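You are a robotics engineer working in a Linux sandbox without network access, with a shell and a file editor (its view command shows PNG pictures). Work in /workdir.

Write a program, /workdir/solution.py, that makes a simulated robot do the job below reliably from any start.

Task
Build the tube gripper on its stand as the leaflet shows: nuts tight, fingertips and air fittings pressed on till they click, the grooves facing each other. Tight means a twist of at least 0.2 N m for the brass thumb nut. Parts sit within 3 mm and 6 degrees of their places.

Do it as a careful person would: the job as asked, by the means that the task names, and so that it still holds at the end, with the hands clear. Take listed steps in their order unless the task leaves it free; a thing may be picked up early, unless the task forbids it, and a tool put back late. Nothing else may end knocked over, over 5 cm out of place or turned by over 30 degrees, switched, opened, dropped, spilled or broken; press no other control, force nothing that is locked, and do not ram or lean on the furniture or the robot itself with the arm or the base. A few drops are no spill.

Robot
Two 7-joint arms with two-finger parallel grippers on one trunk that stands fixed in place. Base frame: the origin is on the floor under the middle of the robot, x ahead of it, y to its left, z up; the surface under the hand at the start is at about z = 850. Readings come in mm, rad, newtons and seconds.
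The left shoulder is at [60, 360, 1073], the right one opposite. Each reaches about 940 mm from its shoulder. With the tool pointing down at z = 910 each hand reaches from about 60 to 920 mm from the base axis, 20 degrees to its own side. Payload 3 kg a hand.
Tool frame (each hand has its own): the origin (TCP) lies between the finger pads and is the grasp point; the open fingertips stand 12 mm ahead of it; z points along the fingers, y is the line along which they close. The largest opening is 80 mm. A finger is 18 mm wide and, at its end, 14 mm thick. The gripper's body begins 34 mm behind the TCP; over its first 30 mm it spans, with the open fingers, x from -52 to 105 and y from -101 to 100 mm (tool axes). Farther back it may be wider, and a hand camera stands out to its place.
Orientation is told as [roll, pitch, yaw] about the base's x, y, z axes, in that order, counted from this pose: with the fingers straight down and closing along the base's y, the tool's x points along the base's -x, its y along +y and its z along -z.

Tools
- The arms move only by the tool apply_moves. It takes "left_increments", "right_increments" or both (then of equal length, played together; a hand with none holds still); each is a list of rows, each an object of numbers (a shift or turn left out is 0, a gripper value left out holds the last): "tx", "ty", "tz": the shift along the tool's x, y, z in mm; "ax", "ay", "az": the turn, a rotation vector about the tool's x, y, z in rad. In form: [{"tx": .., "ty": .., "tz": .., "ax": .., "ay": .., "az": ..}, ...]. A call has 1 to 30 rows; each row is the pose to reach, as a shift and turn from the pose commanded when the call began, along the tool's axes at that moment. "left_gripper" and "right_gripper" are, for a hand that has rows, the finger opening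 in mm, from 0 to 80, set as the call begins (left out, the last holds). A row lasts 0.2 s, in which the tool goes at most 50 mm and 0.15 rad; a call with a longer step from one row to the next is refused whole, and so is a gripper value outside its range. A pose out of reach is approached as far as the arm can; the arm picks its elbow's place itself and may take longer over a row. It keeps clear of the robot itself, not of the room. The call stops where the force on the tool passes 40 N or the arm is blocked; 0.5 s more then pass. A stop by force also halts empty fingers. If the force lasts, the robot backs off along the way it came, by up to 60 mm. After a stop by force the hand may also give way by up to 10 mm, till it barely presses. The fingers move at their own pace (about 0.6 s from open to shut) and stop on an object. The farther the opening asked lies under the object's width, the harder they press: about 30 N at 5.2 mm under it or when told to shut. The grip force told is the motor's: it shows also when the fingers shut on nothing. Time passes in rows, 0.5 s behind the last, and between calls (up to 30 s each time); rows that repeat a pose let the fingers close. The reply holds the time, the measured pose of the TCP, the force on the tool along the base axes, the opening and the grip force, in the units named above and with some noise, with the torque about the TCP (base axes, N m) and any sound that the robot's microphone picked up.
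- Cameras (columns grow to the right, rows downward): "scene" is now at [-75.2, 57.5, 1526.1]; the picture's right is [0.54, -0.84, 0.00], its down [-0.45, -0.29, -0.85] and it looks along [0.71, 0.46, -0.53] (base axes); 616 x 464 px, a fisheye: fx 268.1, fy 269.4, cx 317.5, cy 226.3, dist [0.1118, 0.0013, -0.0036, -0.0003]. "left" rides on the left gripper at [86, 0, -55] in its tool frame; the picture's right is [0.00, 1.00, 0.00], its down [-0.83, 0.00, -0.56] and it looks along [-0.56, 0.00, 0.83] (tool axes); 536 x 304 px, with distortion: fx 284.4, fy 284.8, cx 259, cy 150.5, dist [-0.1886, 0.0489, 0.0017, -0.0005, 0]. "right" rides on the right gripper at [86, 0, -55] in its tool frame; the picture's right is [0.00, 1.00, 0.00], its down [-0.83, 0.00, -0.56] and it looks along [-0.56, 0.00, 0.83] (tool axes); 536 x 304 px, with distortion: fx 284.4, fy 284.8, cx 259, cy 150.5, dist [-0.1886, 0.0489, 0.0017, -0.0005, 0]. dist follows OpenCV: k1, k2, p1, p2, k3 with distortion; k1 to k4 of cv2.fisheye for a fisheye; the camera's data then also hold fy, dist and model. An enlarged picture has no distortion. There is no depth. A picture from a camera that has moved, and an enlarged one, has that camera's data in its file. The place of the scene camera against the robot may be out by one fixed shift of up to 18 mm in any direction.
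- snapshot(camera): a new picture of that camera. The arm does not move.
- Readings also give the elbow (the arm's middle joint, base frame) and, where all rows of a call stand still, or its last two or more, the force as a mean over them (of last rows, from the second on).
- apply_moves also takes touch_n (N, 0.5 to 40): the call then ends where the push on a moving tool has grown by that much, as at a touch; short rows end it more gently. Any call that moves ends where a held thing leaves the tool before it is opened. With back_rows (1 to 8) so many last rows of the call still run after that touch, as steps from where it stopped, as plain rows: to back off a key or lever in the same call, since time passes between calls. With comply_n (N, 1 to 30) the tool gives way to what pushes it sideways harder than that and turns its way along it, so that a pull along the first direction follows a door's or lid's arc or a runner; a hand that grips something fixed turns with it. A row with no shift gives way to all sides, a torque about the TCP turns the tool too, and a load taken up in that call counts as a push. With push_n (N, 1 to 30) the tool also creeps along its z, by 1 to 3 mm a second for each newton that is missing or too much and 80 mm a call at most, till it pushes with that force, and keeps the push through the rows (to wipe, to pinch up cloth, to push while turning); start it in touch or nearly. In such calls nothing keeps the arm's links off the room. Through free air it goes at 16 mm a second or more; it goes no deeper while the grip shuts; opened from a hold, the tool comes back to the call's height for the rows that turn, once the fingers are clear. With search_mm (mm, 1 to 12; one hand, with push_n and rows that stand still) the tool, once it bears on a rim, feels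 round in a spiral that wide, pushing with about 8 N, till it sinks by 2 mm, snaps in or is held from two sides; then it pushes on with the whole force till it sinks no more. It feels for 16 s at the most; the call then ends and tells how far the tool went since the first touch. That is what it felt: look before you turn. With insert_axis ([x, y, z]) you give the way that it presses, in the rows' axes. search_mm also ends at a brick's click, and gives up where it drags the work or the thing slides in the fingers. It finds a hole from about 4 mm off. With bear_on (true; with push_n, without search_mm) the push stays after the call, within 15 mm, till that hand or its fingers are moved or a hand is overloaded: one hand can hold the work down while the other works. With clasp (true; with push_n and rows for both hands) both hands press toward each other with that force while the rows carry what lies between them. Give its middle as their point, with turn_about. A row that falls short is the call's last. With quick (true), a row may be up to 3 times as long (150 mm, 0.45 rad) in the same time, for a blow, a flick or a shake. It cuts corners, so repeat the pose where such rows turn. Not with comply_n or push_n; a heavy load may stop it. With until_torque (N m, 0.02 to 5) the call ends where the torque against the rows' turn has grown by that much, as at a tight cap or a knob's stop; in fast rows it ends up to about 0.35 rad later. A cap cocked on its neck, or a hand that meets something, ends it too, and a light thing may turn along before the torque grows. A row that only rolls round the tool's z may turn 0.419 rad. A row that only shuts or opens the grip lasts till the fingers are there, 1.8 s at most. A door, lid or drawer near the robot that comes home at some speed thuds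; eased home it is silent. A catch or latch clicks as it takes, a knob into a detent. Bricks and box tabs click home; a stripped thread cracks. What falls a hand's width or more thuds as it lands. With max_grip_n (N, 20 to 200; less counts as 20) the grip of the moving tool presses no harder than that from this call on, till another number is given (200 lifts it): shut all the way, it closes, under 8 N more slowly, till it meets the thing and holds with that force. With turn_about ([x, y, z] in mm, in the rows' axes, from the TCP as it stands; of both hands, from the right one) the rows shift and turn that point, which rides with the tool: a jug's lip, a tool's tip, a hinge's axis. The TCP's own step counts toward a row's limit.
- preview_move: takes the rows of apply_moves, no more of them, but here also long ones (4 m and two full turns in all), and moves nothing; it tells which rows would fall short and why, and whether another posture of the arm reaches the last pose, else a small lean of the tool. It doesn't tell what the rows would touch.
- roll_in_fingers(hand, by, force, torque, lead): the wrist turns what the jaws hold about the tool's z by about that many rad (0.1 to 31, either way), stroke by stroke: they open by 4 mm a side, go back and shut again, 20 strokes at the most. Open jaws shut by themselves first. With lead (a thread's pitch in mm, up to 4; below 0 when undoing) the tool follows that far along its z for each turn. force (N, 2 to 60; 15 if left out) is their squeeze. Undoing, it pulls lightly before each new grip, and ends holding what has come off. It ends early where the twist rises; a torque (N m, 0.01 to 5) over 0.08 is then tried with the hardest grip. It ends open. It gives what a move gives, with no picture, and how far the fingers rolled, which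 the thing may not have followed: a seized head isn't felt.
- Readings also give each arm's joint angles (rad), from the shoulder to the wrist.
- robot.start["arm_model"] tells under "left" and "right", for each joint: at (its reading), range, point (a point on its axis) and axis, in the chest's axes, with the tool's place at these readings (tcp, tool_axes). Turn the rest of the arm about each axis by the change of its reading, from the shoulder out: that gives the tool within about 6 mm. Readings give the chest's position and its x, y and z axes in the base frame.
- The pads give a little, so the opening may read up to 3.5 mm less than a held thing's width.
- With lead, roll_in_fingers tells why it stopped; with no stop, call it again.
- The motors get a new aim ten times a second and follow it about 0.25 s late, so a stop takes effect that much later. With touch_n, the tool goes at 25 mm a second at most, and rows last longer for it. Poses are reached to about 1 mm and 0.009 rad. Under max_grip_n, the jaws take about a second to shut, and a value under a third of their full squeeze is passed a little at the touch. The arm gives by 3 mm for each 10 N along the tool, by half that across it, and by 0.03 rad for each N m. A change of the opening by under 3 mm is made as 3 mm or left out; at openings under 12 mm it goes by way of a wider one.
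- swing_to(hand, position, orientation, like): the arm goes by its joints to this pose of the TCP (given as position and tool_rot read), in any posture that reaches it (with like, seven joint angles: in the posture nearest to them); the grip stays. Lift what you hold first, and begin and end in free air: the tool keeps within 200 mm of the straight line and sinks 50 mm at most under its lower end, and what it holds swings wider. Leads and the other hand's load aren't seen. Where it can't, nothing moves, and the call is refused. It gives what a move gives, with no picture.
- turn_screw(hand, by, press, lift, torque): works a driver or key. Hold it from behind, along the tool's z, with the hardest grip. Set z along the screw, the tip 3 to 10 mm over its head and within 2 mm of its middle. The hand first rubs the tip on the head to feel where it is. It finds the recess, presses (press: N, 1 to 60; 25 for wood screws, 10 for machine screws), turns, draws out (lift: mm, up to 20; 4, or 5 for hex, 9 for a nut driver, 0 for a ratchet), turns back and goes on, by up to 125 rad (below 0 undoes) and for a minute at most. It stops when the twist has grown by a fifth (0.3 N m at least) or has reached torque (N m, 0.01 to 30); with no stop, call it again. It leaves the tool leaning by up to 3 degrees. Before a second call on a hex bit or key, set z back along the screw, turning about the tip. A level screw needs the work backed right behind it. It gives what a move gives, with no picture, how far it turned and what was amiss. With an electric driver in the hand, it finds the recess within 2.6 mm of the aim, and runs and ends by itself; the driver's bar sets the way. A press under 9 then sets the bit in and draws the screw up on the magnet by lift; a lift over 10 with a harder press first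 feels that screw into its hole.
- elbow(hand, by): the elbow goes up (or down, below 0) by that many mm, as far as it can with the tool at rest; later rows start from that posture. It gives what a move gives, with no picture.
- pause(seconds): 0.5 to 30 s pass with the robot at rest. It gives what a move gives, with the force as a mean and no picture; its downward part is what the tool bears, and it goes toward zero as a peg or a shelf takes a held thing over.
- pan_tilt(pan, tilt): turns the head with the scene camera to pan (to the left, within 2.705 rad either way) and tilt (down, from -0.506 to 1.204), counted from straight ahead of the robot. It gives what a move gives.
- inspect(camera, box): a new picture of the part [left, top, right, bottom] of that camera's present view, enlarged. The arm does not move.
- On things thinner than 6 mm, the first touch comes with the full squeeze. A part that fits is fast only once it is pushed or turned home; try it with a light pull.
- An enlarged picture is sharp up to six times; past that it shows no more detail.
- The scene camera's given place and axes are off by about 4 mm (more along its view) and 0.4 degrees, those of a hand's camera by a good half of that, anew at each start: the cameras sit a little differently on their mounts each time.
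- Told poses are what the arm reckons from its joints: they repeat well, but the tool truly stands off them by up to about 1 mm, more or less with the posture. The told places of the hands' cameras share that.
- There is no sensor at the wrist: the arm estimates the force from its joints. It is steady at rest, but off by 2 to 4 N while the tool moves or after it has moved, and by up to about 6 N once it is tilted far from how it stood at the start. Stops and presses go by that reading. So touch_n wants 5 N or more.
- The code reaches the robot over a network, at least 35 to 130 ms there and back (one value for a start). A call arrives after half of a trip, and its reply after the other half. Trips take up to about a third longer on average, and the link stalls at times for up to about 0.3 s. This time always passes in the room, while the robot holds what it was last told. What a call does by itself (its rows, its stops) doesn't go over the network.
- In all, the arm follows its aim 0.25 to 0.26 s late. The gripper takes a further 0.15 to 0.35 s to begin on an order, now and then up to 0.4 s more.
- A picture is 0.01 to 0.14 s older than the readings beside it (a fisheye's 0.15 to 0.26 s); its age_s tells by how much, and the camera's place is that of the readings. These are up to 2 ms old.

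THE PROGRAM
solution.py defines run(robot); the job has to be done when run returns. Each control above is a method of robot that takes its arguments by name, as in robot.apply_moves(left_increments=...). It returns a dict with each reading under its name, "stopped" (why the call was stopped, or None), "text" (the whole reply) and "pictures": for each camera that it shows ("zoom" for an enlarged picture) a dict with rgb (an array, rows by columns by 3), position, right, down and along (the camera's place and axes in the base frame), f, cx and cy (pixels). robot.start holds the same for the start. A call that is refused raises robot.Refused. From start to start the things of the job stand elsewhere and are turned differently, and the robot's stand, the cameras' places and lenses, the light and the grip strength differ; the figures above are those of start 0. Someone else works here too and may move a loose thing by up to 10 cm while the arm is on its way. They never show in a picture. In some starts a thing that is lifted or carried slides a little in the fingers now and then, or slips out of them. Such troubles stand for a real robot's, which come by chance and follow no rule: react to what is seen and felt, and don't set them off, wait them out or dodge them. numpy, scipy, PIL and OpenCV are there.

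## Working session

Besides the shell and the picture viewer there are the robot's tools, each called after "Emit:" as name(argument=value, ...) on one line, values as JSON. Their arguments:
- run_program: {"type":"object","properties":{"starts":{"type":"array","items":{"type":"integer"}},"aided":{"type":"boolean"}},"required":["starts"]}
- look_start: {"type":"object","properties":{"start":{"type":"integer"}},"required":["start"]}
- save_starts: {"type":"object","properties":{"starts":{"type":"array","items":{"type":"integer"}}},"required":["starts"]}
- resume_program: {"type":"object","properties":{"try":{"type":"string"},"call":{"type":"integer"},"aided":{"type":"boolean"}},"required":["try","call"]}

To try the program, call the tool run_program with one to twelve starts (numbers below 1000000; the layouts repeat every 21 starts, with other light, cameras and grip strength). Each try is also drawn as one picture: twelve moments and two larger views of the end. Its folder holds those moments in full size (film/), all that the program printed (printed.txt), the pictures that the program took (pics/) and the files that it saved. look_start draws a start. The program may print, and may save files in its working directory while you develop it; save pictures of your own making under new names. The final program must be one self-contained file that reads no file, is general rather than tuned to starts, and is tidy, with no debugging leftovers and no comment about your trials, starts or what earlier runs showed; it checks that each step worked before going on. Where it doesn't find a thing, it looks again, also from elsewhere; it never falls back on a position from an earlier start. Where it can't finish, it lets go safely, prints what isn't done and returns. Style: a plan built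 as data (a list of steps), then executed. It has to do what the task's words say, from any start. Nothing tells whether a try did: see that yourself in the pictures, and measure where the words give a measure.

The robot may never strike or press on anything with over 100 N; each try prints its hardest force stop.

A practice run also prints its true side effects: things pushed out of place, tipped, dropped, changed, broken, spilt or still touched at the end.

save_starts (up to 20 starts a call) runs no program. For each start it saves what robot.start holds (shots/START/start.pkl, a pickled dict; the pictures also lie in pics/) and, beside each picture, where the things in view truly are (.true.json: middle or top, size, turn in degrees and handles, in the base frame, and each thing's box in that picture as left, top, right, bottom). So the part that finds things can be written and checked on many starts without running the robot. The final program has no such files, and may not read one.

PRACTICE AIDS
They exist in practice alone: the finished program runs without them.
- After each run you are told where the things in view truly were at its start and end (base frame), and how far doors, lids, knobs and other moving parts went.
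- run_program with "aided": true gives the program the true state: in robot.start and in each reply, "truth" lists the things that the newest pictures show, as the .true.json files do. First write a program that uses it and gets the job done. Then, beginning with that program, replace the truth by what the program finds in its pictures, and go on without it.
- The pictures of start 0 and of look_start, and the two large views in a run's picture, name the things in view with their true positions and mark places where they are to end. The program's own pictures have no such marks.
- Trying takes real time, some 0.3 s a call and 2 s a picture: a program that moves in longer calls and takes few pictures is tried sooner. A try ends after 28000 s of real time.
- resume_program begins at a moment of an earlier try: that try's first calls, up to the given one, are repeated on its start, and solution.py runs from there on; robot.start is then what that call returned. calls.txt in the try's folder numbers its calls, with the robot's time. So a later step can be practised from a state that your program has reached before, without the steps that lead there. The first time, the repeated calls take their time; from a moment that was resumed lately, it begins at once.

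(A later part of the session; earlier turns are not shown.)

```bash
cd /workdir; cat src/50_chain.py src/55_arm.py src/60_terrain.py
```

```text
# ---------------------------------------------------------------- arm kinematics

class Chain:
    """One arm's joints, from the model that the robot tells at the start."""

    REST = np.array([0.0, 0.1, 0.0, 2.0, 0.0, 1.1, 0.0])
    PULL = np.array([0.3, 0.0, 1.0, 0.0, 0.15, 0.0, 0.0])
    BENT_ELBOW, BENT_WRIST = 0.35, -0.3

    def __init__(self, model, chest):
        self.at = np.array(model["at"])
        self.low, self.high = np.array(model["range"]).T
        self.low[[3, 5]] = self.BENT_ELBOW, self.BENT_WRIST
        self.points = put(chest, model["point"])
        self.axes = unit(model["axis"]) @ chest[:3, :3].T
        self.tool = chest @ from_axes(*model["tool_axes"], model["tcp"])
        self.shoulder = self.points[0]
        self.crosses = np.cross(np.eye(3), self.axes[:, None])

    def forward(self, angles):
        """Tool poses, joint points and joint axes for a stack of joint angles."""
        carry = np.tile(np.eye(4), (len(angles), 1, 1))
        points, axes = [], []
        for joint, cross in enumerate(self.crosses):
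            points.append(put(carry, self.points[joint]))
            axes.append(carry[:, :3, :3] @ self.axes[joint])
            change = (angles[:, joint] - self.at[joint])[:, None, None]
            step = np.tile(np.eye(4), (len(angles), 1, 1))
            step[:, :3, :3] += np.sin(change) * cross + (1 - np.cos(change)) * (cross @ cross)
            step[:, :3, 3] = self.points[joint] - step[:, :3, :3] @ self.points[joint]
            carry = carry @ step
        return carry @ self.tool, np.stack(points, 1), np.stack(axes, 1)

    def wrist(self, angles):
        """Points along the wrist and forearm for a stack of joint angles."""
        points = self.forward(angles)[1]
        return np.stack([points[:, 5], 0.7 * points[:, 5] + 0.3 * points[:, 3], 0.4 * points[:, 5] + 0.6 * points[:, 3]], 1)

    def solve(self, targets):
        """Elbow-up joint angles for a stack of tool poses, and their room to the joint limits (< 0: out of reach)."""
        angles = np.tile(self.REST, (len(targets), 1))
        away = targets[:, :3, 3] - self.shoulder
        angles[:, 0] = np.arctan2(away[:, 1], away[:, 0]) * self.axes[0, 2]
        for _ in range(24):
            tools, points, axes = self.forward(angles)
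            twist = np.swapaxes(tools[:, :3, :3], 1, 2) @ targets[:, :3, :3]
            twist = np.arctan2(twist[:, 1, 0] - twist[:, 0, 1], twist[:, 0, 0] + twist[:, 1, 1])
            angles[:, 6] += twist * np.sign((axes[:, 6] * tools[:, :3, 2]).sum(1))
            error = np.hstack([(targets - tools)[:, :3, 3] / 300, np.cross(tools[:, :3, 2], targets[:, :3, 2])])
            jacobian = np.concatenate([np.cross(axes, tools[:, None, :3, 3] - points) / 300, axes], 2)
            pull = 0.4 * self.PULL * (self.REST - angles)
            gram = np.swapaxes(jacobian, 1, 2) @ jacobian + 1e-3 * np.eye(6)
            rest = error - (pull[:, None] @ jacobian)[:, 0]
            step = pull + (jacobian @ np.linalg.solve(gram, rest[..., None]))[..., 0]
            angles += step / np.maximum(1, np.abs(step).max(1, keepdims=True) / 0.4)
            angles[:, :6] = np.clip(angles[:, :6], self.low[:6], self.high[:6])
        middle = (self.low[6] + self.high[6]) / 2
        angles[:, 6] = (angles[:, 6] - middle + np.pi) % (2 * np.pi) - np.pi + middle
        room = np.minimum(angles - self.low, self.high - angles).min(1)
        return angles, np.where(norm(error, axis=1) < 0.02, room, -1.0)
# ---------------------------------------------------------------- one arm with its hand and camera

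class Arm:
    def __init__(self, robot, side):
        start = robot.start
        self.robot, self.side, self.reading = robot, side, start
        self.chain = Chain(start["arm_model"][side], from_axes(*start["chest axes"], start["chest position"]))
        self.lens = start["pictures"][side]
        self.offset, self.correction, self.clicks = np.zeros(3), np.eye(4), 0
        self.home = from_reading((420, np.sign(self.chain.shoulder[1]) * 470, 1200), (0, 0, 0))

    @property
    def pose(self):
        return from_reading(self.offset + self.reading[self.side + "_position"], self.reading[self.side + "_tool_rot"])

    @property
    def gap(self):
        return self.reading[self.side + "_finger_gap"]

    @property
    def joints(self):
        return np.array(self.reading[self.side + "_joint angles"])

    @property
    def holding(self):
        return self.gap > 4 and self.reading[self.side + "_grasp_force"] > 10

    def at(self, pose, within):
        """Whether the hand is within so many mm of the pose, and turned to match."""
        miss = inv(self.pose) @ pose
        return norm(miss[:3, 3]) < within and norm(turn_of(miss)) < within / 50

    def rows(self, steps, jaws=None, **options):
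        """Play one call of steps, each a pose in the tool's present frame; tells why it was stopped, if it was."""
        rows = [dict(zip(("tx", "ty", "tz", "ax", "ay", "az"), [*step[:3, 3].tolist(), *turn_of(step).tolist()])) for step in steps]
        if jaws is not None:
            options[self.side + "_gripper"] = float(np.clip(jaws, 0, 80))
        self.reading = self.robot.apply_moves(**{self.side + "_increments": rows}, **options)
        self.clicks += any(sound in self.reading["text"].partition("heard:")[2] for sound in ("snap", "click"))
        return self.reading["stopped"]

    def follow(self, poses, stride=40, **options):
        """Go through the poses along straight lines, stride mm a row."""
        route = [self.pose]
        for pose in poses:
            step = inv(route[-1]) @ pose
            count = int(max(norm(step[:3, 3]) / stride, norm(turn_of(step)) / 0.13)) + 1
            route.extend(between(route[-1], pose, np.arange(1, count + 1) / count))
        route = np.array(route + route[-1:])
        for first in range(0, len(route) - 1, 22):
            stopped = self.rows(inv(route[first]) @ route[first + 1:first + 23], **options)
            if stopped:
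                return stopped

    def settle(self, pose):
        """Go to a pose near by, and make up for what the arm falls short of it."""
        for _ in range(3):
            if self.follow([pose], 15) or self.at(pose, 0.3):
                break

    def jaws(self, gap):
        self.rows([np.eye(4)] * 3, gap)

    def roll(self, angle, pace=0.38, **options):
        """Turn the hand about its own axis, by pace a row."""
        count = int(abs(angle) / pace) + 1
        return self.rows(spin(Z_AXIS, angle * np.arange(1, count + 1) / count), **options)

    def go_home(self):
        """Swing to the home pose by the joints, which also brings them back to their easiest posture."""
        like = self.chain.solve(self.home[None])[0][0]
        if np.abs(self.joints - like).max() > 0.4 or not self.at(self.home, 10):
            self.robot.swing_to(hand=self.side, position=self.home[:3, 3].tolist(), orientation=to_angles(self.home).tolist(), like=like.tolist())
            self.reading = self.robot.pause(seconds=0.5)
            say('swung', self.side, self.joints)  # dev

    def picture(self, middle, zoom):
        """An enlarged picture of the camera's view about that pixel."""
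        size = np.array(self.lens["rgb"].shape[1::-1])
        half = size / 2 / np.clip(zoom, 1, 6)
        middle = np.clip(middle, half, size - half)
        box = np.concatenate([middle - half, middle + half]).round().astype(int).tolist()
        picture = self.robot.inspect(camera=self.side, box=box)["pictures"]["zoom"]
        self.offset = self.offset + picture["position"] - put(self.pose, CAMERA[:3, 3])
        return View(picture, self.correction, pads_shape(self.gap).solids_at(self.pose))

    def look(self, point, radius):
        """An enlarged picture of what lies within radius of the point."""
        local = put(inv(self.pose @ CAMERA @ self.correction), point)
        flat = local[:2] / local[2]
        bend = 1 + self.lens["dist"][0] * (flat @ flat) + self.lens["dist"][1] * (flat @ flat) ** 2
        middle = self.lens["f"] * bend * flat + (self.lens["cx"], self.lens["cy"])
        return self.picture(middle, self.lens["rgb"].shape[0] / 2 / (self.lens["f"] * radius / local[2]))

    def calibrate(self):
        """Find how the camera sits on its mount from where it sees the hand's own pads; tells whether it saw them well."""
        self.correction = np.eye(4)
        self.jaws(80)
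        views = [self.look(put(self.pose, (0, side * 45, 1)), 16) for side in (-1, 1)]
        for view in views:
            view.pose, view.blinds = CAMERA, ()
        pads = pads_shape(self.gap)
        guesses = [frame(CAMERA[:3, :3] @ (right, down, 0)) for right, down in product((-3, 0, 3), repeat=2)]
        fit = best_fit(pads, guesses, views, slack=(3, 3, 3, 0.003, 0.003, 0.003))
        say('calibrate', fit.share)  # dev
        if fit.sure:
            self.correction = inv(fit.pose @ CAMERA) @ CAMERA
        return fit.sure
# ---------------------------------------------------------------- what is in the hand's way

def skin(boxes, spacing):
    """Points all over the faces of these boxes."""
    points = []
    for box in np.array(boxes, float):
        grid = np.array(list(product(*(np.linspace(low, high, int((high - low) / spacing) + 2) for low, high in box))))
        points.append(grid[(np.isclose(grid, box[:, 0]) | np.isclose(grid, box[:, 1])).any(1)])
    return np.vstack(points)


SPARE = 10.0  # by how much the jaws open wider than the part
FINGER = skin([((-9, 9), (0, 14 + SPARE / 2), (-6, 12)), ((-10.5, 10.5), (0, 25 + SPARE / 2), (-34, -15))], 6.5)
FINGERS = np.vstack([FINGER, FINGER * (1, -1, 1)])
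SPREAD = np.repeat([Y_AXIS, -Y_AXIS], len(FINGER), 0) / 2
HAND = skin([((-19, 19), (-101, 101), (-60, -34)), ((-25, 25), (-101, 101), (-105, -62)), ((-52, -28), (-15, 15), (-83, -47)),
             ((76, 96), (-15, 15), (-84, -51)), ((96, 110), (-15, 15), (-84, -66)), ((30, 76), (-15, 15), (-100, -73)),
             ((-44, 44), (-44, 44), (-190, -110))], 19)
NOTHING = np.zeros((0, 3))
TIGHT, ROOMY, WIDE = 1.5, 5.0, 20.0  # clearances in mm


class Terrain:
    """Heights over the bench: the known shapes are the ground, and seen points stand for everything else."""

    CELL, CORNER, SIZE = 1.5, np.array([200, -800]), np.array([600, 1200])

    def __init__(self):
        self.points, self.colours = NOTHING, NOTHING
        self.build([])

    def cells(self, points):
        cells = np.clip((points[..., :2] - self.CORNER) / self.CELL + 0.5, 0, self.SIZE - 1).astype(int)
        return cells[..., 0], cells[..., 1]

    def spread(self, heights, margin):
        size = 2 * round(margin / self.CELL) + 1
        return cv2.dilate(heights, cv2.getStructuringElement(cv2.MORPH_ELLIPSE if 3 < size < 20 else cv2.MORPH_RECT, (size, size)))

    def build(self, things):
        """Make the ground from pairs of shape and pose."""
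        self.ground, self.maps = np.full(self.SIZE, TABLE, np.float32), {}
        pieces = [put(pose, piece) for shape, pose in things for piece in shape.pieces]
        for corners in sorted(pieces, key=lambda corners: corners[:, 2].max()):
            outline = cv2.convexHull(np.int32((corners[:, 1::-1] - self.CORNER[::-1]) / self.CELL * 16))
            cv2.fillConvexPoly(self.ground, outline, float(corners[:, 2].max()), shift=4)

    def forget(self, which):
        self.points, self.colours, self.maps = self.points[~which], self.colours[~which], {}

    def add(self, points, colours):
        inside = ((points[:, :2] > self.CORNER) & (points[:, :2] < self.CORNER + self.CELL * self.SIZE)).all(1)
        self.points, self.colours, self.maps = np.vstack([self.points, points[inside]]), np.vstack([self.colours, colours[inside]]), {}

    def loose(self):
        """Which of the points are not on the ground."""
        return self.points[:, 2] > self.spread(self.ground, 4.5)[self.cells(self.points)] + 5

    def heights(self, margin=0):
        """The highest thing within the margin of each cell; gaps between seen edges count as filled."""
        if not self.maps:
            points = self.points[self.loose()]
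            seen = np.full(self.SIZE, TABLE, np.float32)
            np.maximum.at(seen, self.cells(points), points[:, 2])
            tall = np.where(seen > TABLE + 66, seen, np.float32(TABLE))
            filled = [-self.spread(-self.spread(layer, gap), gap) for layer, gap in ((seen, 7), (tall, 30))]
            self.maps[0] = np.maximum(self.ground, self.spread(np.maximum(*filled), 1.5))
        if margin not in self.maps:
            self.maps[margin] = self.spread(self.maps[0], margin)
        return self.maps[margin]

    def above(self, points, margin):
        """How far the lowest of each set of points is above all that lies within the margin."""
        return (points[..., 2] - self.heights(margin)[self.cells(points)]).min(-1, initial=np.inf)

    def headroom(self, tools, widths, margin, load=NOTHING):
        """How far the hand, open for parts of these widths, could sink from each pose and still keep the margin."""
        result = np.zeros(len(tools))
        for first in range(0, len(tools), 200):
            some = slice(first, first + 200)
            poses, fingers = tools[some], FINGERS + np.broadcast_to(widths, len(tools))[some, None, None] * SPREAD
            groups = (fingers, margin), (load, margin), (HAND, margin + 7)
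            result[some] = np.min([self.above(put(poses, points), room) - room / 2 for points, room in groups], 0)
        return result

    def under(self, point, height):
        """The point at that height over the ground under this one."""
        return np.append(point[:2], self.ground[self.cells(point)] + height)

    def levels(self, spot, radius):
        """The heights of the ground about the spot, the widest first."""
        heights, counts = np.unique(self.ground[self.cells(spot + np.vstack([circle(8) * radius, circle(8) * radius / 3]))], return_counts=True)
        return heights[np.argsort(-counts)[:3]]

    def candidates(self, kind, among):
        """Spots where some of those seen points have the colour and the height of that kind of part."""
        rise = self.points[:, 2] - self.ground[self.cells(self.points)]
        points = self.points[among & (rise > kind.heights[0]) & (rise < kind.heights[1]) & coloured(self.colours, kind.colour)]
        points = points[np.unique(np.round(points / 2.5), axis=0, return_index=True)[1]]
        spots, radius = [], kind.shape.radius
        while len(points):
            counts = cKDTree(points[:, :2]).query_ball_point(points[:, :2], radius, return_length=True)
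            if counts.max() < radius / 6:
                break
            group = norm(points[:, :2] - points[counts.argmax(), :2], axis=1) <= radius
            spots.append(np.percentile(points[group], (3, 97), axis=0).mean(0))
            points = points[~group]
        return spots

    def free_spots(self, near, radius):
        """Level places with room round them, the best first."""
        heights = self.heights()
        level = self.spread(heights, 1.5) + self.spread(-heights, 1.5) < 1
        room = cv2.distanceTransform(np.uint8(level & (heights < BOARD + 1)), cv2.DIST_L2, 5) * self.CELL
        spots = near + np.array(list(product(range(-30, 300, 10), range(-300, 301, 10), [0])))
        spots[:, 2], room = heights[self.cells(spots)], room[self.cells(spots)]
        cost = norm(spots[:, :2] - near[:2], axis=1) / 100 + np.maximum(radius + 50 - room, 0) / 8 + np.where(room > radius + 10, 0, np.inf)
        while np.isfinite(cost.min()):
            spot = spots[cost.argmin()]
            yield spot
            cost[norm(spots - spot, axis=1) < 110] = np.inf
```

```bash
cd /workdir; cat src/62_kinds.py src/64_planner.py
```

```text
# ---------------------------------------------------------------- the kinds of part

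PLAY = 0.3  # dev
def round_the_clock(count):
    return spin(Z_AXIS, np.arange(count) * 2 * np.pi / count)


def with_up(direction):
    """A turn that makes this direction of a part point up."""
    return tipped_to(np.eye(4), unit(direction), Z_AXIS) if unit(direction)[2] > -0.999 else spin(Y_AXIS, np.pi)


def depth_in(points, solids):
    """How deep each point lies in the solids; below 0 outside."""
    return np.max([-(points @ planes[:, :3].T + planes[:, 3]).max(-1) for planes in solids], 0)


@dataclass
class Pinch:
    """A way to hold a part: closing along that direction through that point, which lies at one of the spots (x, z) of the pads."""
    point: tuple
    closing: np.ndarray
    width: float
    drawback: float = 0
    spots: tuple = ((0, 2), (0, 6), (0, 9), (-4, 5), (4, 5), (-4, 9), (4, 9))


@dataclass
class Kind:
    name: str
    shape: Shape
    colour: str  # of its most telling edges
    heights: tuple  # between which most of those stand above the ground
    pinches: tuple = ()
    rests: tuple = (Z_AXIS,)  # its directions that may point up when it is put down
    tilt: float = 0  # let go at this tilt, it still settles on such a rest
    lean: float = 0.02  # the most that the hand may lean when it sets the part in its place
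    entry: float = 0  # how far it goes onto or into its place
    proud: float = 0  # how far short of its place it stops till it is made fast
    round: bool = False

    @cached_property
    def turns(self):
        """The ways in which it may be found lying."""
        if len(self.rests) == 1 and not self.round:
            return round_the_clock(72)
        if self.round:
            ups = [(np.sin(angle), 0, np.cos(angle)) for angle in np.radians(np.arange(0, 181, 15))]
        else:
            ups = [up for up in product((-1, -0.41, 0, 0.41, 1), repeat=3) if np.abs(up).max() == 1 and (0 in up or np.abs(up).min() == 1)]
        return np.concatenate([round_the_clock(36) @ with_up(up) for up in ups])

    @cached_property
    def grasps(self):
        """The hand's poses on the part, the widths there, and their drawbacks."""
        grasps = []
        for pinch in self.pinches:
            hand = np.vstack([FINGERS + (pinch.width + 4) * SPREAD, HAND[norm(HAND, axis=1) < 2 * self.shape.radius + 15]])
            for (x, z), side in product(pinch.spots, (1,) if self.round and not pinch.closing[2] else (1, -1)):
                y, across = side * pinch.closing, np.roll(pinch.closing, 1)
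                turns = from_axes(across, y, np.cross(across, y), pinch.point) @ spin(Y_AXIS, np.radians(np.arange(0, 360, 5)))
                tools = turns @ frame((-x, 0, -z))
                free = [depth_in(put(tool, hand), self.shape.solids).max() < -1.2 for tool in tools]
                grasps += [(tool, pinch.width, pinch.drawback + (x / 8) ** 2 + ((z - 2) / 10) ** 2) for tool in tools[free]]
        return tuple(map(np.array, zip(*grasps)))

    def alike(self, pose):
        """The poses that look the same as this one."""
        if not self.round:
            return pose[None]
        return pose @ spin(Z_AXIS, heading(pose[2, :2]) if abs(pose[2, 2]) < 0.995 else 0) @ round_the_clock(24)

    def resting(self, turns, spot):
        """The part in these turns, with its middle over the spot and its lowest corner on it."""
        poses = turns.copy()
        poses[..., :3, 3] += spot - put(turns, self.shape.middle)
        poses[..., 2, 3] += spot[2] - put(poses, self.shape.corners)[..., 2].min(-1)
        return poses

    def recognise(self, views, spot, span, floors, thorough):
        """The best fit of the part, lying on one of the floors within span of the spot; if not thorough, only on its rests."""
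        shape = self.shape
        turns = self.turns if thorough else np.concatenate([round_the_clock(24) @ with_up(up) for up in self.rests])
        poses = [self.resting(turns, np.append(spot[:2], floor)) for floor in floors]
        guesses = np.concatenate([likely_poses(shape, some, views[0], span, 10 if thorough else 2) for some in poses])
        options = dict(reaches=np.array([2.5, 1.8, 1.2, 0.8, 0.6]) * max(1, shape.radius / 30), play=PLAY + shape.radius / 100)
        fit = best_fit(shape, guesses, views, **options)
        if thorough:
            own = fit.pose[:3, :3].T
            fit = best_fit(shape, nudged(shape, fit.pose, 1.5 * own, [*0.15 * own, *np.pi * own]), views, **options)
        return fit


def last_resorts(waist, width, length):
    """Ways to get at a rod that lies against an edge: from end to end, or with the very tips of the pads."""
    return Pinch((0, 0, length / 2), Z_AXIS, length, 3, ((0, 9), (-7, 9), (7, 9))), Pinch((0, 0, waist), Y_AXIS, width, 5, ((0, 14),))


BOARD_SHAPE = board_shape()
STAND = Kind("service stand", stand_shape(), "dark", (10, 32))
BODY = Kind("gripper body", body_shape(), "metal", (30, 70), [Pinch((0, 16, 32), Y_AXIS, 42.5)], entry=13.5)
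FINGER_KIND = Kind("finger", finger_shape(), "metal", (7, 58),
                   [Pinch((5, 0, 30), Y_AXIS, 18), Pinch((5, 0, 33), X_AXIS, 10, 0.5), Pinch((10, 0, 10), Y_AXIS, 18, 4, ((0, 9),))],
                   (Z_AXIS, Y_AXIS, -Y_AXIS), tilt=0.18, entry=20.2)
NUT = Kind("thumb nut", nut_shape(), "yellow", (8, 19), [Pinch((0, 0, 12), Y_AXIS, 25.2), Pinch((0, 0, 9), Y_AXIS, 25.2, 1)],
           (Z_AXIS, X_AXIS), tilt=0.35, entry=11.2, proud=6.3, round=True)
TIP = Kind("fingertip", tip_shape(), "orange", (8, 26),
           [Pinch((0, 0, 13), Y_AXIS, 20), Pinch((0, 0, 12), X_AXIS, 19.2, 0.8), Pinch((2, 0, 11), Z_AXIS, 22, 0.5)],
           (*np.eye(3), -X_AXIS, -Y_AXIS), tilt=0.35, entry=12, proud=4.5)
FITTING = Kind("air fitting", fitting_shape(), "blue", (3, 18),
               [Pinch((0, 0, 18), Y_AXIS, 14), Pinch((0, 0, 20.5), Y_AXIS, 14, 0.3), *last_resorts(17, 14, 28)],
               (X_AXIS,), lean=1.0, entry=10, proud=3, round=True)
SENSOR = Kind("jaw sensor", sensor_shape(), "yellow", (22, 47), [Pinch((0, 0, 32), Y_AXIS, 13.7), *last_resorts(29, 13.7, 43)],
              (Z_AXIS, X_AXIS), lean=0.9, entry=16, round=True)
# ---------------------------------------------------------------- choosing hands, grasps and ways

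STEEPEST = 1.0  # the most that a hand ever leans, rad
REGRASP = 4.0  # the drawback of putting a part down on the way


@dataclass
class Move:
    """An arm takes the part at source with that grasp and width, and brings it to target: its place if final, else a rest."""
    arm: Arm
    source: np.ndarray
    grasp: np.ndarray
    width: float
    target: np.ndarray
    final: bool


def strain(arm, tools, terrain):
    """How awkward each of these poses is for the arm: infinite if it is out of reach or the wrist has no room."""
    keys = np.round(np.hstack([tools[:, :3, 3] / 12, tools[:, :3, 1:3].reshape(-1, 6) * 14]))
    _, distinct, same = np.unique(keys, axis=0, return_index=True, return_inverse=True)
    angles, room = arm.chain.solve(tools[distinct])
    room = np.minimum(room, (np.minimum(angles - arm.chain.low, arm.chain.high - angles)[:, [3, 5, 6]] - (0.35, 0.35, 0.15)).min(1))
    possible = (room > 0.05) & (terrain.above(arm.chain.wrist(angles), 45) > 62)
    return np.where(possible, 5 * np.maximum(0.35 - room, 0) + 0.1 * np.abs(angles[:, 6]), np.inf)[same]


def hand_costs(arms, terrain, kind, poses, lean, skew):
    """The drawback of each arm holding the part at each pose with each grasp; lean and skew limit the slope of the hand and its jaws."""
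    grasps, widths, _ = kind.grasps
    slant = np.arccos(np.clip(-poses[:, 2, :3] @ grasps[:, :3, 2].T, -1, 1))
    slope = np.abs(poses[:, 2, :3] @ grasps[:, :3, 1].T)
    pose, grasp = np.nonzero((slant < lean) & (slope < skew))
    free = terrain.headroom(poses[pose] @ grasps[grasp], widths[grasp], TIGHT) > 0
    pose, grasp = pose[free], grasp[free]
    tools = poses[pose] @ grasps[grasp]
    cramped = np.clip(-terrain.headroom(tools, widths[grasp], ROOMY) / 4, 0, 1.5)
    costs = np.full((len(arms),) + slant.shape, np.inf, np.float32)
    for cost, arm in zip(costs, arms):
        if len(tools):
            cost[pose, grasp] = strain(arm, tools, terrain) + cramped + slant[pose, grasp] ** 2 + 3 * slope[pose, grasp]
    return costs


def rests_at(kind, spot):
    """The part's ways to rest on the spot: for each, the poses that look like it and the poses from which it settles into it."""
    for up in kind.rests:
        upright = kind.round and abs(up[2]) > 0.5
        tilts = frame(turn=[side * kind.tilt * axis for axis in np.eye(3) for side in (-1, 1) if abs(axis @ up) < 0.5])[:4 * (kind.tilt > 0)]
        for turn in round_the_clock(1 if upright else 8) @ with_up(up):
            turns = kind.alike(turn)[::2 if upright else 12]
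            yield kind.resting(turns, spot), kind.resting((turns[:, None] @ tilts).reshape(-1, 4, 4), spot)


def choose_move(arms, terrain, kind, pose, place, spots):
    """The first move of the easiest way to bring the part to its place, by way of rests on one of the spots if need be."""
    sources, places = kind.alike(pose), kind.alike(place)
    takes = hand_costs(arms, terrain, kind, sources, STEEPEST, 0.5)
    seats = hand_costs(arms, terrain, kind, moved(places, kind.proud * Z_AXIS), kind.lean, 0.05)
    own = kind.grasps[2]
    targets, onward = places, seats
    while (takes.min(1) + onward.min(1) + own).min() > (REGRASP + 2 if targets is places else 100):
        spot = next(spots, None)
        if spot is None:
            return None
        rests = list(rests_at(kind, spot))
        targets = np.concatenate([places] + [poses for rest in rests for poses in rest])
        state = np.concatenate([np.full(len(poses), index) for index, rest in enumerate(rests) for poses in rest])
        tilted = np.concatenate([np.full(len(poses), index == 1) for rest in rests for index, poses in enumerate(rest)])
        costs = hand_costs(arms, terrain, kind, targets[len(places):], STEEPEST, 0.05)
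        onward = seats
        for _ in range(4):
            value = np.full(len(rests), np.inf)
            np.minimum.at(value, state[~tilted], (costs[:, ~tilted] + (onward.min(1) + own)[:, None]).min((0, 2)))
            onward = np.concatenate([seats, costs + np.float32(value[state] + REGRASP + 0.3 * tilted)[:, None]], 1)
    total = takes.min(1) + onward.min(1) + own
    arm, grasp = np.unravel_index(total.argmin(), total.shape)
    target = onward[arm, :, grasp].argmin()
    return Move(arms[arm], sources[takes[arm, :, grasp].argmin()], kind.grasps[0][grasp], kind.grasps[1][grasp], targets[target], target < len(places))


def crossing(start, end, winding):
    """Poses from start to end, with the hand's lean and its turn about the vertical each changing evenly."""
    level = [tipped_to(pose, Z_AXIS, -Z_AXIS) for pose in (start, end)]
    leans = [turn_of(pose @ inv(flat)) for pose, flat in zip((start, end), level)]
    turn = turn_of(level[1] @ inv(level[0]))[2]
    turn -= winding * 2 * np.pi * np.sign(turn)
    count = int(max(norm(end[:3, 3] - start[:3, 3]) / 20, np.hypot(turn, norm(leans[1] - leans[0])) / 0.12)) + 2
    poses = frame(turn=np.linspace(*leans, count)) @ spin(Z_AXIS, np.linspace(0, turn, count)) @ level[0]
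    poses[:, :3, 3] = np.linspace(start[:3, 3], end[:3, 3], count)
    return poses


def find_route(arm, terrain, start, end, load):
    """The poses by which the hand gets from above start to above end, clear of all things; None if the arm cannot follow them."""
    for winding in (0, 1):
        poses = crossing(start, end, winding)
        lowest = put(poses, np.vstack([HAND, FINGERS, load]))[..., 2].min(1)
        room = np.minimum(terrain.headroom(poses, 80, WIDE, load), lowest - BOARD - 35)
        room = np.minimum(room, terrain.above(arm.chain.wrist(arm.chain.solve(poses)[0]), 45) - 70)
        poses[:, 2, 3] = np.linspace(*np.maximum(poses[[0, -1], 2, 3], (poses[:, 2, 3] - room).max()), len(poses))
        angles, room = arm.chain.solve(poses)
        if room.min() >= 0 and np.abs(np.diff(angles, axis=0)).max() < 0.6:
            return poses


def viewpoints(arm, terrain, spot, radius, distance, margin):
    """Two poses from which the arm's camera sees the spot from well apart; None if it has no such poses."""
    pitches = np.repeat((0.3, 0.1, -0.1, -0.35), 24)
    tools = np.tile(round_the_clock(24), (4, 1, 1)) @ spin(Y_AXIS, pitches) @ from_reading((0, 0, 0), (0, 0, 0))
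    along = (tools @ CAMERA)[:, :3, 2]
    tools[:, :3, 3] = spot - distance * along - (tools @ CAMERA)[:, :3, 3]
    rays = spot - np.arange(1.2 * radius, distance, 4)[:, None] * along[:, None]
    cost = strain(arm, tools, terrain) + np.where(terrain.headroom(tools, 80, margin) > 0, 0, np.inf)
    cost += 3 * (terrain.above(rays, ROOMY) < 0) + np.abs(pitches - 0.1)
    pairs = cost + 1.5 * cost[:, None] + 6 * np.maximum(0.9 - np.arccos(np.clip(along @ along.T, -1, 1)), 0)
    if pairs.min() < 14:
        return tools[list(np.unravel_index(pairs.argmin(), pairs.shape))]
```

```bash
cd /workdir; cat src/70_scout.py; cat dev/hooks.py dev/off.py dev/rs.py build.py dev/log.sh dev/e.sh dev/ed.py
```

```text
# ---------------------------------------------------------------- getting about and looking

class Stuck(Exception):
    """The job cannot go on."""


class Astray(Exception):
    """The part is not where it should be; the argument is where it was last."""


def check_hold(arm):
    if not arm.holding:
        raise Astray(arm.pose[:3, 3])


class Workplace:
    """The two arms and what they know of the bench; built is the stand with all that is on it, and work is its pose."""

    def __init__(self, robot):
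        self.robot, self.terrain = robot, Terrain()
        self.arms = [Arm(robot, "left"), Arm(robot, "right")]
        self.board, self.work, self.built = None, None, STAND.shape
        self.scans, self.surveys, self.work_lost = [], 0, False

    def park(self, arm):
        if not arm.at(arm.home, 30):
            self.cross(arm, arm.home)

    def travel(self, arm, target, load=NOTHING, jaws=None):
        """Bring the hand, with the load's points in it, down on the target, while the other arm keeps out of the way."""
        for other in self.arms:
            if other is not arm:
                self.park(other)
        self.cross(arm, target, load, jaws)

    def cross(self, arm, target, load=NOTHING, jaws=None):
        """Go to the target directly or, failing that, by way of the arm's home."""
        for stations in ([target], [arm.home, target]):
            if all(self.hop(arm, station, load, jaws) for station in stations):
                return
            say('by way of home')  # dev
        raise Stuck("found no clear way for the arm")

    def hop(self, arm, target, load, jaws):
        """Go up, across and down to the target; tells whether the hand got there."""
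        route = find_route(arm, self.terrain, arm.pose, target, load)
        if route is None:
            return False
        for leg in (route[:1], route[1:], target[None]):
            stopped = None if len(leg) == 1 and arm.at(leg[0], 3) else arm.follow(leg, 25, jaws=jaws)
            if len(load):
                check_hold(arm)
            if stopped or not arm.at(leg[-1], 8):
                say('HOP', stopped, (arm.pose - leg[-1])[:3, 3], turn_of(inv(arm.pose) @ leg[-1]), arm.joints, arm.chain.solve(leg[-1:])[0][0])  # dev
                return False
        if target is arm.home:
            with suppress(self.robot.Refused):
                arm.go_home()
        return True

    def map_ground(self):
        self.terrain.build([thing for thing in ((BOARD_SHAPE, self.board), (self.built, self.work)) if thing[1] is not None])

    def look(self, arm, point, radius):
        """A picture of a loose part, which the work may hide in places."""
        view = arm.look(point, radius)
        if self.work is not None:
            view.blinds += self.built.solids_at(self.work)
        return view

    def scan(self, arm, targets, base, lowest=0):
        """Map what is round each target (point, radius) from the hand's pose and two more, base mm off; gives each target's views."""
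        post = arm.pose
        shots = [[arm.look(*target) for target in targets]]
        for way in (CAMERA[:3, 0], 0.8 * CAMERA[:3, 1]):
            arm.follow([post @ frame(base * way)])
            shots.append([arm.look(*target) for target in targets])
        for views in zip(*shots):
            height = views[0].eye[2] - TABLE
            points, colours = cloud_of(views, 0.45 * height, 3 * height)
            self.terrain.add(points[points[:, 2] > lowest], colours[points[:, 2] > lowest])
        return list(zip(*shots))

    def rescan(self, arm, spot, radius, base):
        """Replace what is known of the low things round the spot."""
        old = len(self.terrain.points)
        views = self.scan(arm, [(spot, radius)], base)[0]
        points = self.terrain.points
        stale = (np.arange(len(points)) < old) & (points[:, 2] < TABLE + 80) & (norm(points[:, :2] - spot[:2], axis=1) < 1.5 * radius)
        stale[stale] = np.all([view.shows(points[stale]) for view in views], 0)
        self.terrain.forget(stale)
        self.scans.append(views)

    def prepare(self):
        for arm in self.arms:
            arm.go_home()
        for arm in self.arms:
            for turn in (0.5, -0.5, 0):
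                if arm.calibrate():
                    break
                arm.follow([arm.home @ spin(Z_AXIS, turn)])
        self.board = self.spot_board()
        self.survey()
        self.find_work()

    def spot_board(self):
        """The kit's board, roughly, as the head's camera sees it."""
        for pan in (0.15, -0.15, 0.45):
            self.robot.pan_tilt(pan=pan, tilt=0.66)
            view = View(self.robot.inspect(camera="scene", box=[188, 126, 448, 326])["pictures"]["zoom"])
            grey = np.median(view.image, axis=(0, 1))
            green = ndimage.binary_opening(coloured(view.image * grey.mean() / grey, "green"), iterations=2)
            labels = ndimage.label(ndimage.binary_dilation(green, iterations=14))[0] * green
            if green.any():
                patch = np.argwhere(labels == np.bincount(labels[green]).argmax())[:, ::-1]
                corners = cv2.boxPoints(cv2.minAreaRect(np.float32(view.on_level(patch, BOARD)[:, :2])))
                short, long = sorted(np.diff(corners[:3], axis=0), key=norm)
                say('board', corners.mean(0), norm(short), norm(long))  # dev
                if abs(norm(short) - 250) < 50 and abs(norm(long) - 620) < 60:
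                    across = long * np.sign(long[1])
                    return frame((*corners.mean(0), BOARD), (heading(across) - np.pi / 2) * Z_AXIS)
        raise Stuck("did not find the kit's board")

    def survey(self):
        """Map the whole bench round the board, each time from somewhat other places."""
        self.terrain.forget(np.ones(len(self.terrain.points), bool))
        views, aside = [], (0, 70, -70)[self.surveys % 3]
        self.surveys += 1
        for y, x, slant in ((520, -350, -0.3), (170, -350, -0.3), (110, -200, 0.1), (320, -200, 0.1),
                            (-520, -350, -0.3), (-170, -350, -0.3), (-110, -200, 0.1), (-320, -200, 0.1)):
            arm, post = self.arms[int(y < 0)], from_reading((0, 0, 0), (0, slant, 0))
            post[:3, 3] = put(self.board, (x, y + aside, 345)) - put(post, CAMERA[:3, 3])
            while strain(arm, post[None], self.terrain)[0] > 1 and post[0, 3] > 350:
                post[:3, 3] += 20 * unit(arm.home[:3, 3] - post[:3, 3])
            self.travel(arm, post, jaws=80)
            if slant < 0:
                self.scan(arm, [(put(self.board, (0, y, 0)), 500)], 60, TABLE + 45)
            else:
                targets = [(put(self.board, (x, y, 0)), radius) for x, radius in ((-130, 115), (90, 150))]
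                views += [some[0] for some in self.scan(arm, targets, 60)]
        self.scans = [views]
        self.board = refine(BOARD_SHAPE, self.board, views, (20, 20, 0.01, 1e-4, 1e-4, 0.1), (25, 18, 12, 8, 5, 3, 2, 1.5)).pose
        self.map_ground()
        say('survey', self.board[:3, 3], np.degrees(heading(self.board[:3, 0])), len(self.terrain.points))  # dev
        keep('terrain', self)  # dev

    def points_on(self, shape, pose, within):
        """Which of the seen points lie on the shape at that pose."""
        near = norm(self.terrain.points - put(pose, shape.middle), axis=1) < shape.radius + within
        near[near] = depth_in(put(inv(pose), self.terrain.points[near]), shape.solids) > -within
        return near

    def likely_spots(self, kind, near):
        """Where the latest pictures seem to show a part of that kind, with the merit of each; the likeliest, and nearest to near, first."""
        ranked, radius, points, loose = [], kind.shape.radius, self.terrain.points, self.terrain.loose()
        for spot in self.terrain.candidates(kind, (np.abs(put(inv(self.board), points)[:, :2]) < (360, 540)).all(1)):
            ring = spot + 0.6 * radius * circle(4)
            scans = [[view for view in views if view.shows(ring).sum() > 2] for views in self.scans]
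            if any(scans):
                views = [views for views in scans if views][-1][:3]
                fit = kind.recognise(views, spot, 0.7 * radius + 3, self.terrain.levels(spot, radius)[:1], False)
                middle = put(fit.pose, kind.shape.middle)
                about = loose & (norm(points[:, :2] - middle[:2], axis=1) < 1.3 * radius)
                alone = (self.points_on(kind.shape, fit.pose, 6)[about].sum() + 1) / (about.sum() + 1)
                ranked.append((fit.share * fit.hue * (0.4 + 0.6 * alone), middle))
        ranked.sort(key=lambda entry: -entry[0] - 0.25 * (near is not None and norm(entry[1] - near) < 150))
        say('likely', kind.name, [(round(float(m), 2), p[:2].round().tolist()) for m, p in ranked[:4]])  # dev
        return ranked

    def approach(self, spot, radius, distance, margin):
        """Bring the nearest arm that can see the spot to its first viewpoint; gives that arm and its second viewpoint, or None."""
        for arm in sorted(self.arms, key=lambda arm: norm(arm.chain.shoulder - spot)):
            posts = viewpoints(arm, self.terrain, spot, radius, distance, margin)
            if posts is not None:
                self.travel(arm, posts[0], jaws=80)
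                return arm, posts[1]
        say('no viewpoints', spot)  # dev
        return None, None

    def examine(self, kind, spot):
        """Look closely at the spot from two sides and map it anew; the pose of the part of that kind there, or None."""
        shape, span = kind.shape, 0.3 * kind.shape.radius + 10
        arm, other_side = self.approach(spot, shape.radius, 175 + 1.3 * shape.radius, WIDE)
        if arm is None:
            return None
        views = [self.look(arm, spot, shape.radius + span)]
        self.rescan(arm, spot, shape.radius + 60, 25)
        self.travel(arm, other_side)
        views.append(self.look(arm, spot, shape.radius + span))
        floors = self.terrain.levels(spot, shape.radius)
        fit = kind.recognise(views, spot, span, floors, True)
        show('examine ' + arm.side, kind, fit, views)  # dev
        built_in = self.work is not None and depth_in(put(inv(self.work) @ fit.pose, shape.middle), self.built.solids) > -3
        if not fit.sure or built_in:
            return None
        self.terrain.forget(self.points_on(shape, fit.pose, max(6, shape.radius / 7)))
        drop = min(floors - put(fit.pose, shape.corners)[:, 2].min(), key=abs)
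        return moved(fit.pose, drop * (abs(drop) < 3.5) * Z_AXIS)

    def sightings(self, kind, hint):
        """Poses of loose parts of that kind: sought at the hint, then wherever pictures suggest one, then after a new survey."""
        for attempt, least in enumerate((0.35, 0.25, 0.15)):
            if attempt:
                self.survey()
            tried = []
            while len(tried) < 5:
                if hint is None or tried or attempt:
                    spots = [spot for merit, spot in self.likely_spots(kind, hint) if merit > least]
                    spots = [spot for spot in spots if all(norm(spot - other) > 8 for other in tried)]
                    if not spots:
                        break
                    hint = spots[0]
                tried.append(hint)
                pose = self.examine(kind, hint)
                if pose is not None:
                    yield pose
                elif not attempt:
                    arm = self.approach(hint, kind.shape.radius, 340, 45)[0]
                    if arm is not None:
                        self.rescan(arm, hint, 150, 45)
        raise Stuck(f"found no {kind.name} that a hand could take")

    def find_work(self):
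        """Find the stand, with all that is on it."""
        hint = put(self.board if self.work is None else self.work, self.built.middle * (0, 0, 1))
        self.work, self.work_lost = None, False
        self.map_ground()
        pose = next(self.sightings(replace(STAND, shape=self.built), hint))
        self.work = frame((*pose[:2, 3], BOARD), heading(pose[:2, 0]) * Z_AXIS)
        self.map_ground()
# development hooks, appended to the program in development builds only
import pickle, time, os, sys, resource
np.set_printoptions(precision=2, suppress=True, linewidth=200)
cv2.setNumThreads(1)
DEV = dict(calls=0, time=0.0, truth={}, shots=0, t0=time.process_time())
SKIP = ()
LOG = sys.stdout if os.getcwd() == '/workdir' and 'OFFLINE' in globals() else open('log.txt', 'w')
class Counted:
    def __init__(self, robot): self.real, self.start, self.Refused = robot, robot.start, robot.Refused
    def __getattr__(self, name):
        if name.startswith('__') or name == 'real': raise AttributeError(name)
        def call(**k):
            DEV['calls'] += 1
            r = getattr(self.real, name)(**k)
            DEV['time'] = r.get('time', DEV['time'])
            if r.get('truth'): DEV['truth'] = r['truth']
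            for line in r.get('text', '').split('\n'):
                if line.startswith(('sound', 'heard', 'microphone')): say('SOUND', line, repr(r.get('heard')))
            return r
        return call
    def __reduce__(self): return (type(None), ())
def say(*a):
    print('%4d %5.0fs' % (DEV['calls'], DEV['time']), *[round(float(x), 2) if isinstance(x, (float, np.floating)) else x for x in a], flush=True, file=LOG)
def overlay(shape, pose, v, size=300):
    P, _, sh = shape.outline(put(inv(pose), v.eye)); P = put(pose, P[sh]); u = v.pixels(P[v.shows(P)])
    im = np.clip(v.image, 0, 255).astype(np.uint8).copy()
    for a in u: cv2.circle(im, tuple(np.round(a * 16).astype(int).tolist()), 12, (255, 0, 255), -1, cv2.LINE_AA, 4)
    return np.ascontiguousarray(im[:304, :536][::-1, ::-1])
def show(what, kind, fit, views, prior=None):
    mid = put(fit.pose, kind.shape.middle)
    txt = '%s %s share %.2f score %.0f col %.2f at %s up %s low %.1f' % (what, kind.name, fit.share, fit.score, fit.colour, mid.round(1), fit.pose[2, :3], put(fit.pose, kind.shape.corners)[:, 2].min())
    if prior is not None: txt += ' d %s %s deg' % (mid - put(prior, kind.shape.middle), np.degrees(turn_of(fit.pose @ inv(prior))).round(1))
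    say(txt + ('' if fit.sure else ' UNSURE'))
    os.makedirs('fits', exist_ok=True)
    ims = [cv2.copyMakeBorder(i, 0, 304 - i.shape[0], 0, 536 - i.shape[1], 0) for i in (overlay(kind.shape, fit.pose, v) for v in views)]
    im = np.hstack(ims); cv2.putText(im, '%d %s %.2f' % (DEV['calls'], what, fit.share), (4, 16), 0, .55, (255, 255, 0), 1)
    cv2.imwrite('fits/%04d_%s.jpg' % (DEV['calls'], what.split()[0]), im[..., ::-1])
    if KEEP_VIEWS:
        small = [(v.pose, v.focal, v.centre, v.image, v.blinds) for v in views]
        pickle.dump((what, kind.name, fit.pose, prior, small, kind.shape if kind.name == STAND.name else None), open('fits/%04d_%s.pkl' % (DEV['calls'], what.split()[0]), 'wb'), protocol=4) if kind.name != STAND.name else None
KEEP_VIEWS = True
def show_move(kind, move):
    a, b = move.source @ move.grasp, move.target @ move.grasp
    ang = lambda T: np.degrees([np.arccos(min(1, -T[2, 2])) * np.sign(T[2, 0] + 1e-6), heading(-T[:3, 0])]).round()
    say('move', move.arm.side, 'final' if move.final else 'rest', 'width', move.width, 'tcp in part', move.grasp[:3, 3].round(1), 'pick', ang(a), 'put', ang(b), 'to', move.target[:3, 3].round(), 'up', move.target[2, :3],
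        'cpu %.0f mem %d' % (time.process_time() - DEV['t0'], resource.getrusage(0).ru_maxrss / 1024))
def keep(name, job):
    H = job.terrain.heights(); im = cv2.applyColorMap(np.clip((H - 850) * 1.5, 0, 255).astype(np.uint8), cv2.COLORMAP_TURBO)[::-1, ::-1]
    cv2.imwrite('%s_%04d.png' % (name, DEV['calls']), im)
def state_of(job):
    return dict(board=job.board, work=job.work, built=vars(job.built), surveys=job.surveys, points=job.terrain.points.astype(np.float32), colours=job.terrain.colours.astype(np.float32),
                scans=[[(v.pose, v.focal, v.centre, v.image, v.blinds) for v in vs] for vs in job.scans[:1] + job.scans[1:][-1:]],
                arms=[dict(chain=vars(a.chain), lens=a.lens, offset=a.offset, correction=a.correction, home=a.home, side=a.side, reading={k: v for k, v in a.reading.items() if k != 'pictures'}) for a in job.arms])
def view_from(t):
    v = View.__new__(View); v.pose, v.focal, v.centre, im, v.blinds = t; v.image = im; v.size = np.array(im.shape[1::-1]); return v
def job_from(S, robot):
    job = Job.__new__(Job); job.robot = robot; job.terrain = Terrain(); job.terrain.add(S['points'], S['colours'])
    job.board, job.work, job.surveys = S['board'], S['work'], S['surveys']; job.built = Shape(1); vars(job.built).update(S['built'])
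    job.work_lost = False; job.scans = [[view_from(t) for t in vs] for vs in S['scans']]; job.arms = []
    for A in S['arms']:
        a = Arm.__new__(Arm); vars(a).update(A); a.clicks = 0; a.chain = Chain.__new__(Chain); vars(a.chain).update(A['chain']); a.robot = robot; job.arms.append(a)
    job.map_ground(); return job
def checkpoint(job, what, *a):
    if not CHECKPOINTS: return
    if what == 'over':
        step, move, held, home = a
        a = (PLAN.index(step), dict(vars(move), arm=job.arms.index(move.arm)), held, home)
    os.makedirs('state', exist_ok=True)
    pickle.dump((what, a, state_of(job)), open('state/%04d_%s.pkl' % (DEV['calls'], what), 'wb'))
CHECKPOINTS = True
def dev_do(job, step):
    try: job.do(step)
    except Stuck as e:
        say('FAILED', step.name, e); print('FAILED', step.name, e); checkpoint(job, 'stuck'); job.clear_off()
import sys, pickle, numpy as np
OFFLINE = True
exec(compile(open('/workdir/solution.py').read(), 'solution.py', 'exec'))
def load(path):
    what, a, S = pickle.load(open('/workdir/runs/' + path, 'rb'))
    return job_from(S, None), a
KINDS = {k.name: k for k in (BODY, FINGER_KIND, NUT, TIP, FITTING, SENSOR)}
def loadfit(path):
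    what, name, pose, prior, small, _ = pickle.load(open('/workdir/runs/' + path, 'rb'))
    return KINDS[name], pose, prior, [view_from(t) for t in small]
def pr(kind, f, tag=''):
    print(tag, 'share %.2f score %.0f col %.2f' % (f.share, f.score, f.colour), put(f.pose, kind.shape.middle).round(1), f.pose[2, :3], 'low %.1f' % put(f.pose, kind.shape.corners)[:, 2].min(), 'yaw %.1f' % np.degrees(heading(f.pose[:3, 0])))
def why(job, step, pose):
    kind = step.kind; G, W, D = kind.grasps; place = job.work @ step.place
    for name, poses, lean, skew in (('take', kind.alike(pose), STEEPEST, .5), ('seat', moved(kind.alike(place), kind.proud * Z_AXIS), kind.lean, .05)):
        c = hand_costs(job.arms, job.terrain, kind, poses, lean, skew)
        for arm, ca in zip(job.arms, c):
            i, j = np.nonzero(np.isfinite(ca)); T = poses[i] @ G[j]
            ang = sorted({(int(round(np.degrees(heading(-t[:3, 0])) / 15) * 15), int(round(np.degrees(np.arccos(min(1, -t[2, 2])) * np.sign(t[2, 0] + 1e-6)) / 5) * 5)) for t in T})
            by = {}
            for h, s in ang: by.setdefault(h, []).append(s)
            print(name, arm.side, len(i), 'min %.1f' % ca.min(), {h: (s[0], s[-1]) for h, s in by.items()} if len(by) < 12 else 'many')
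def plan(job, step, pose):
    spots = job.terrain.free_spots(put(job.board, (-205, 0, 0)) * (1, 0, 1), step.kind.shape.radius)
    m = choose_move(job.arms, job.terrain, step.kind, pose, job.work @ step.place, islice(spots, 3))
    print('none') if m is None else show_move(step.kind, m)
    return m
def resume(robot, path):
    robot = Counted(robot)
    what, a, S = pickle.load(open(path, 'rb'))
    DEV['calls'] = int(os.path.basename(path)[:4])
    job = job_from(S, robot)
    for arm in job.arms: arm.reading = robot.start
    if what == 'over':
        i, m, held, home = a
        m['arm'] = job.arms[m['arm']]
        return robot, job, PLAN[i], Move(**m), held, home
    return robot, job, a
def brief(r):
    return ' | '.join(l for l in r['text'].split('\n') if not any(k in l for k in ('joint angles', 'elbow', 'chest', 'head pan', 'left_' if SIDE == 'right' else 'right_')))
SIDE = 'right'
"""python build.py [final] [extra.py | 'NAME = value' ...] -> solution.py"""
import glob, sys
args = sys.argv[1:]
final = 'final' in args
text = ''
for f in sorted(glob.glob('/workdir/src/*.py')):
    body = open(f).read().strip('\n') + '\n'
    if final: body = ''.join(l for l in body.splitlines(True) if not l.rstrip().endswith('# dev'))
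    text += ('' if not text else '\n' if body.startswith('COLOURS') else '\n\n') + body
if not final:
    text += '\n\n' + open('/workdir/dev/hooks.py').read()
    for a in args: text += '\n' + (open(a).read() if a.endswith('.py') else a) + '\n'
open('/workdir/solution.py', 'w').write(text)
compile(text, 'solution.py', 'exec'); print(len(text.splitlines()), 'lines')
#!/bin/bash
# log.sh folder [pattern]
sed -E 's/stopped in row [0-9]+ \((left|right) hand\): the force on the tool changed by as much as was asked; the commanded pose now lies on the row.s line, as far along as the tool got/TOUCH/; s/; the commanded pose is now the measured one//; s/ +/ /g; s/service stand //; s/col 1.00 //; s/share //; s/\[ /[/g' /workdir/runs/$1/log.txt /workdir/runs/$1/printed.txt | grep -E "${2:-.}" | cut -c1-${W:-170}
#!/bin/bash
# runs an edit script from stdin with sub/span at hand
cd /workdir/dev && { echo 'from ed import *'; cat; } | python -
def sub(f,a,b):
    s=open('/workdir/src/'+f).read(); assert s.count(a)==1,(f,a,s.count(a)); open('/workdir/src/'+f,'w').write(s.replace(a,b))
def span(f,a,b,new):
    s=open('/workdir/src/'+f).read(); i=s.index(a); j=s.index(b,i) if b else len(s); open('/workdir/src/'+f,'w').write(s[:i]+new+s[j:])
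```

```bash
cd /workdir; ls; ls runs | tail -20; ls runs/021_start1; W=170 dev/log.sh 021_start10 | awk '/right air fitting/,0' | head -90
```

```text
build.py
dev
pics
runs
shots
solution.py
src
start0
010_start0
011_start0
012_start0
013_start2
013_start3
014_start2
015_start2
016_start2
017_start2
018_start2
019_start2
020_start2
021_start1
021_start10
021_start2
021_start3
021_start4
021_start5
021_start6
021_start8
calls.txt
film
film.png
fits
log.txt
pics
printed.txt
solution.py
state
terrain_0074.png
terrain_1414.png
Not done: body on the stand, right finger, left finger, right thumb nut, left thumb nut, right fingertip, left fingertip, right air fitting, left air fitting, right jaw s
```

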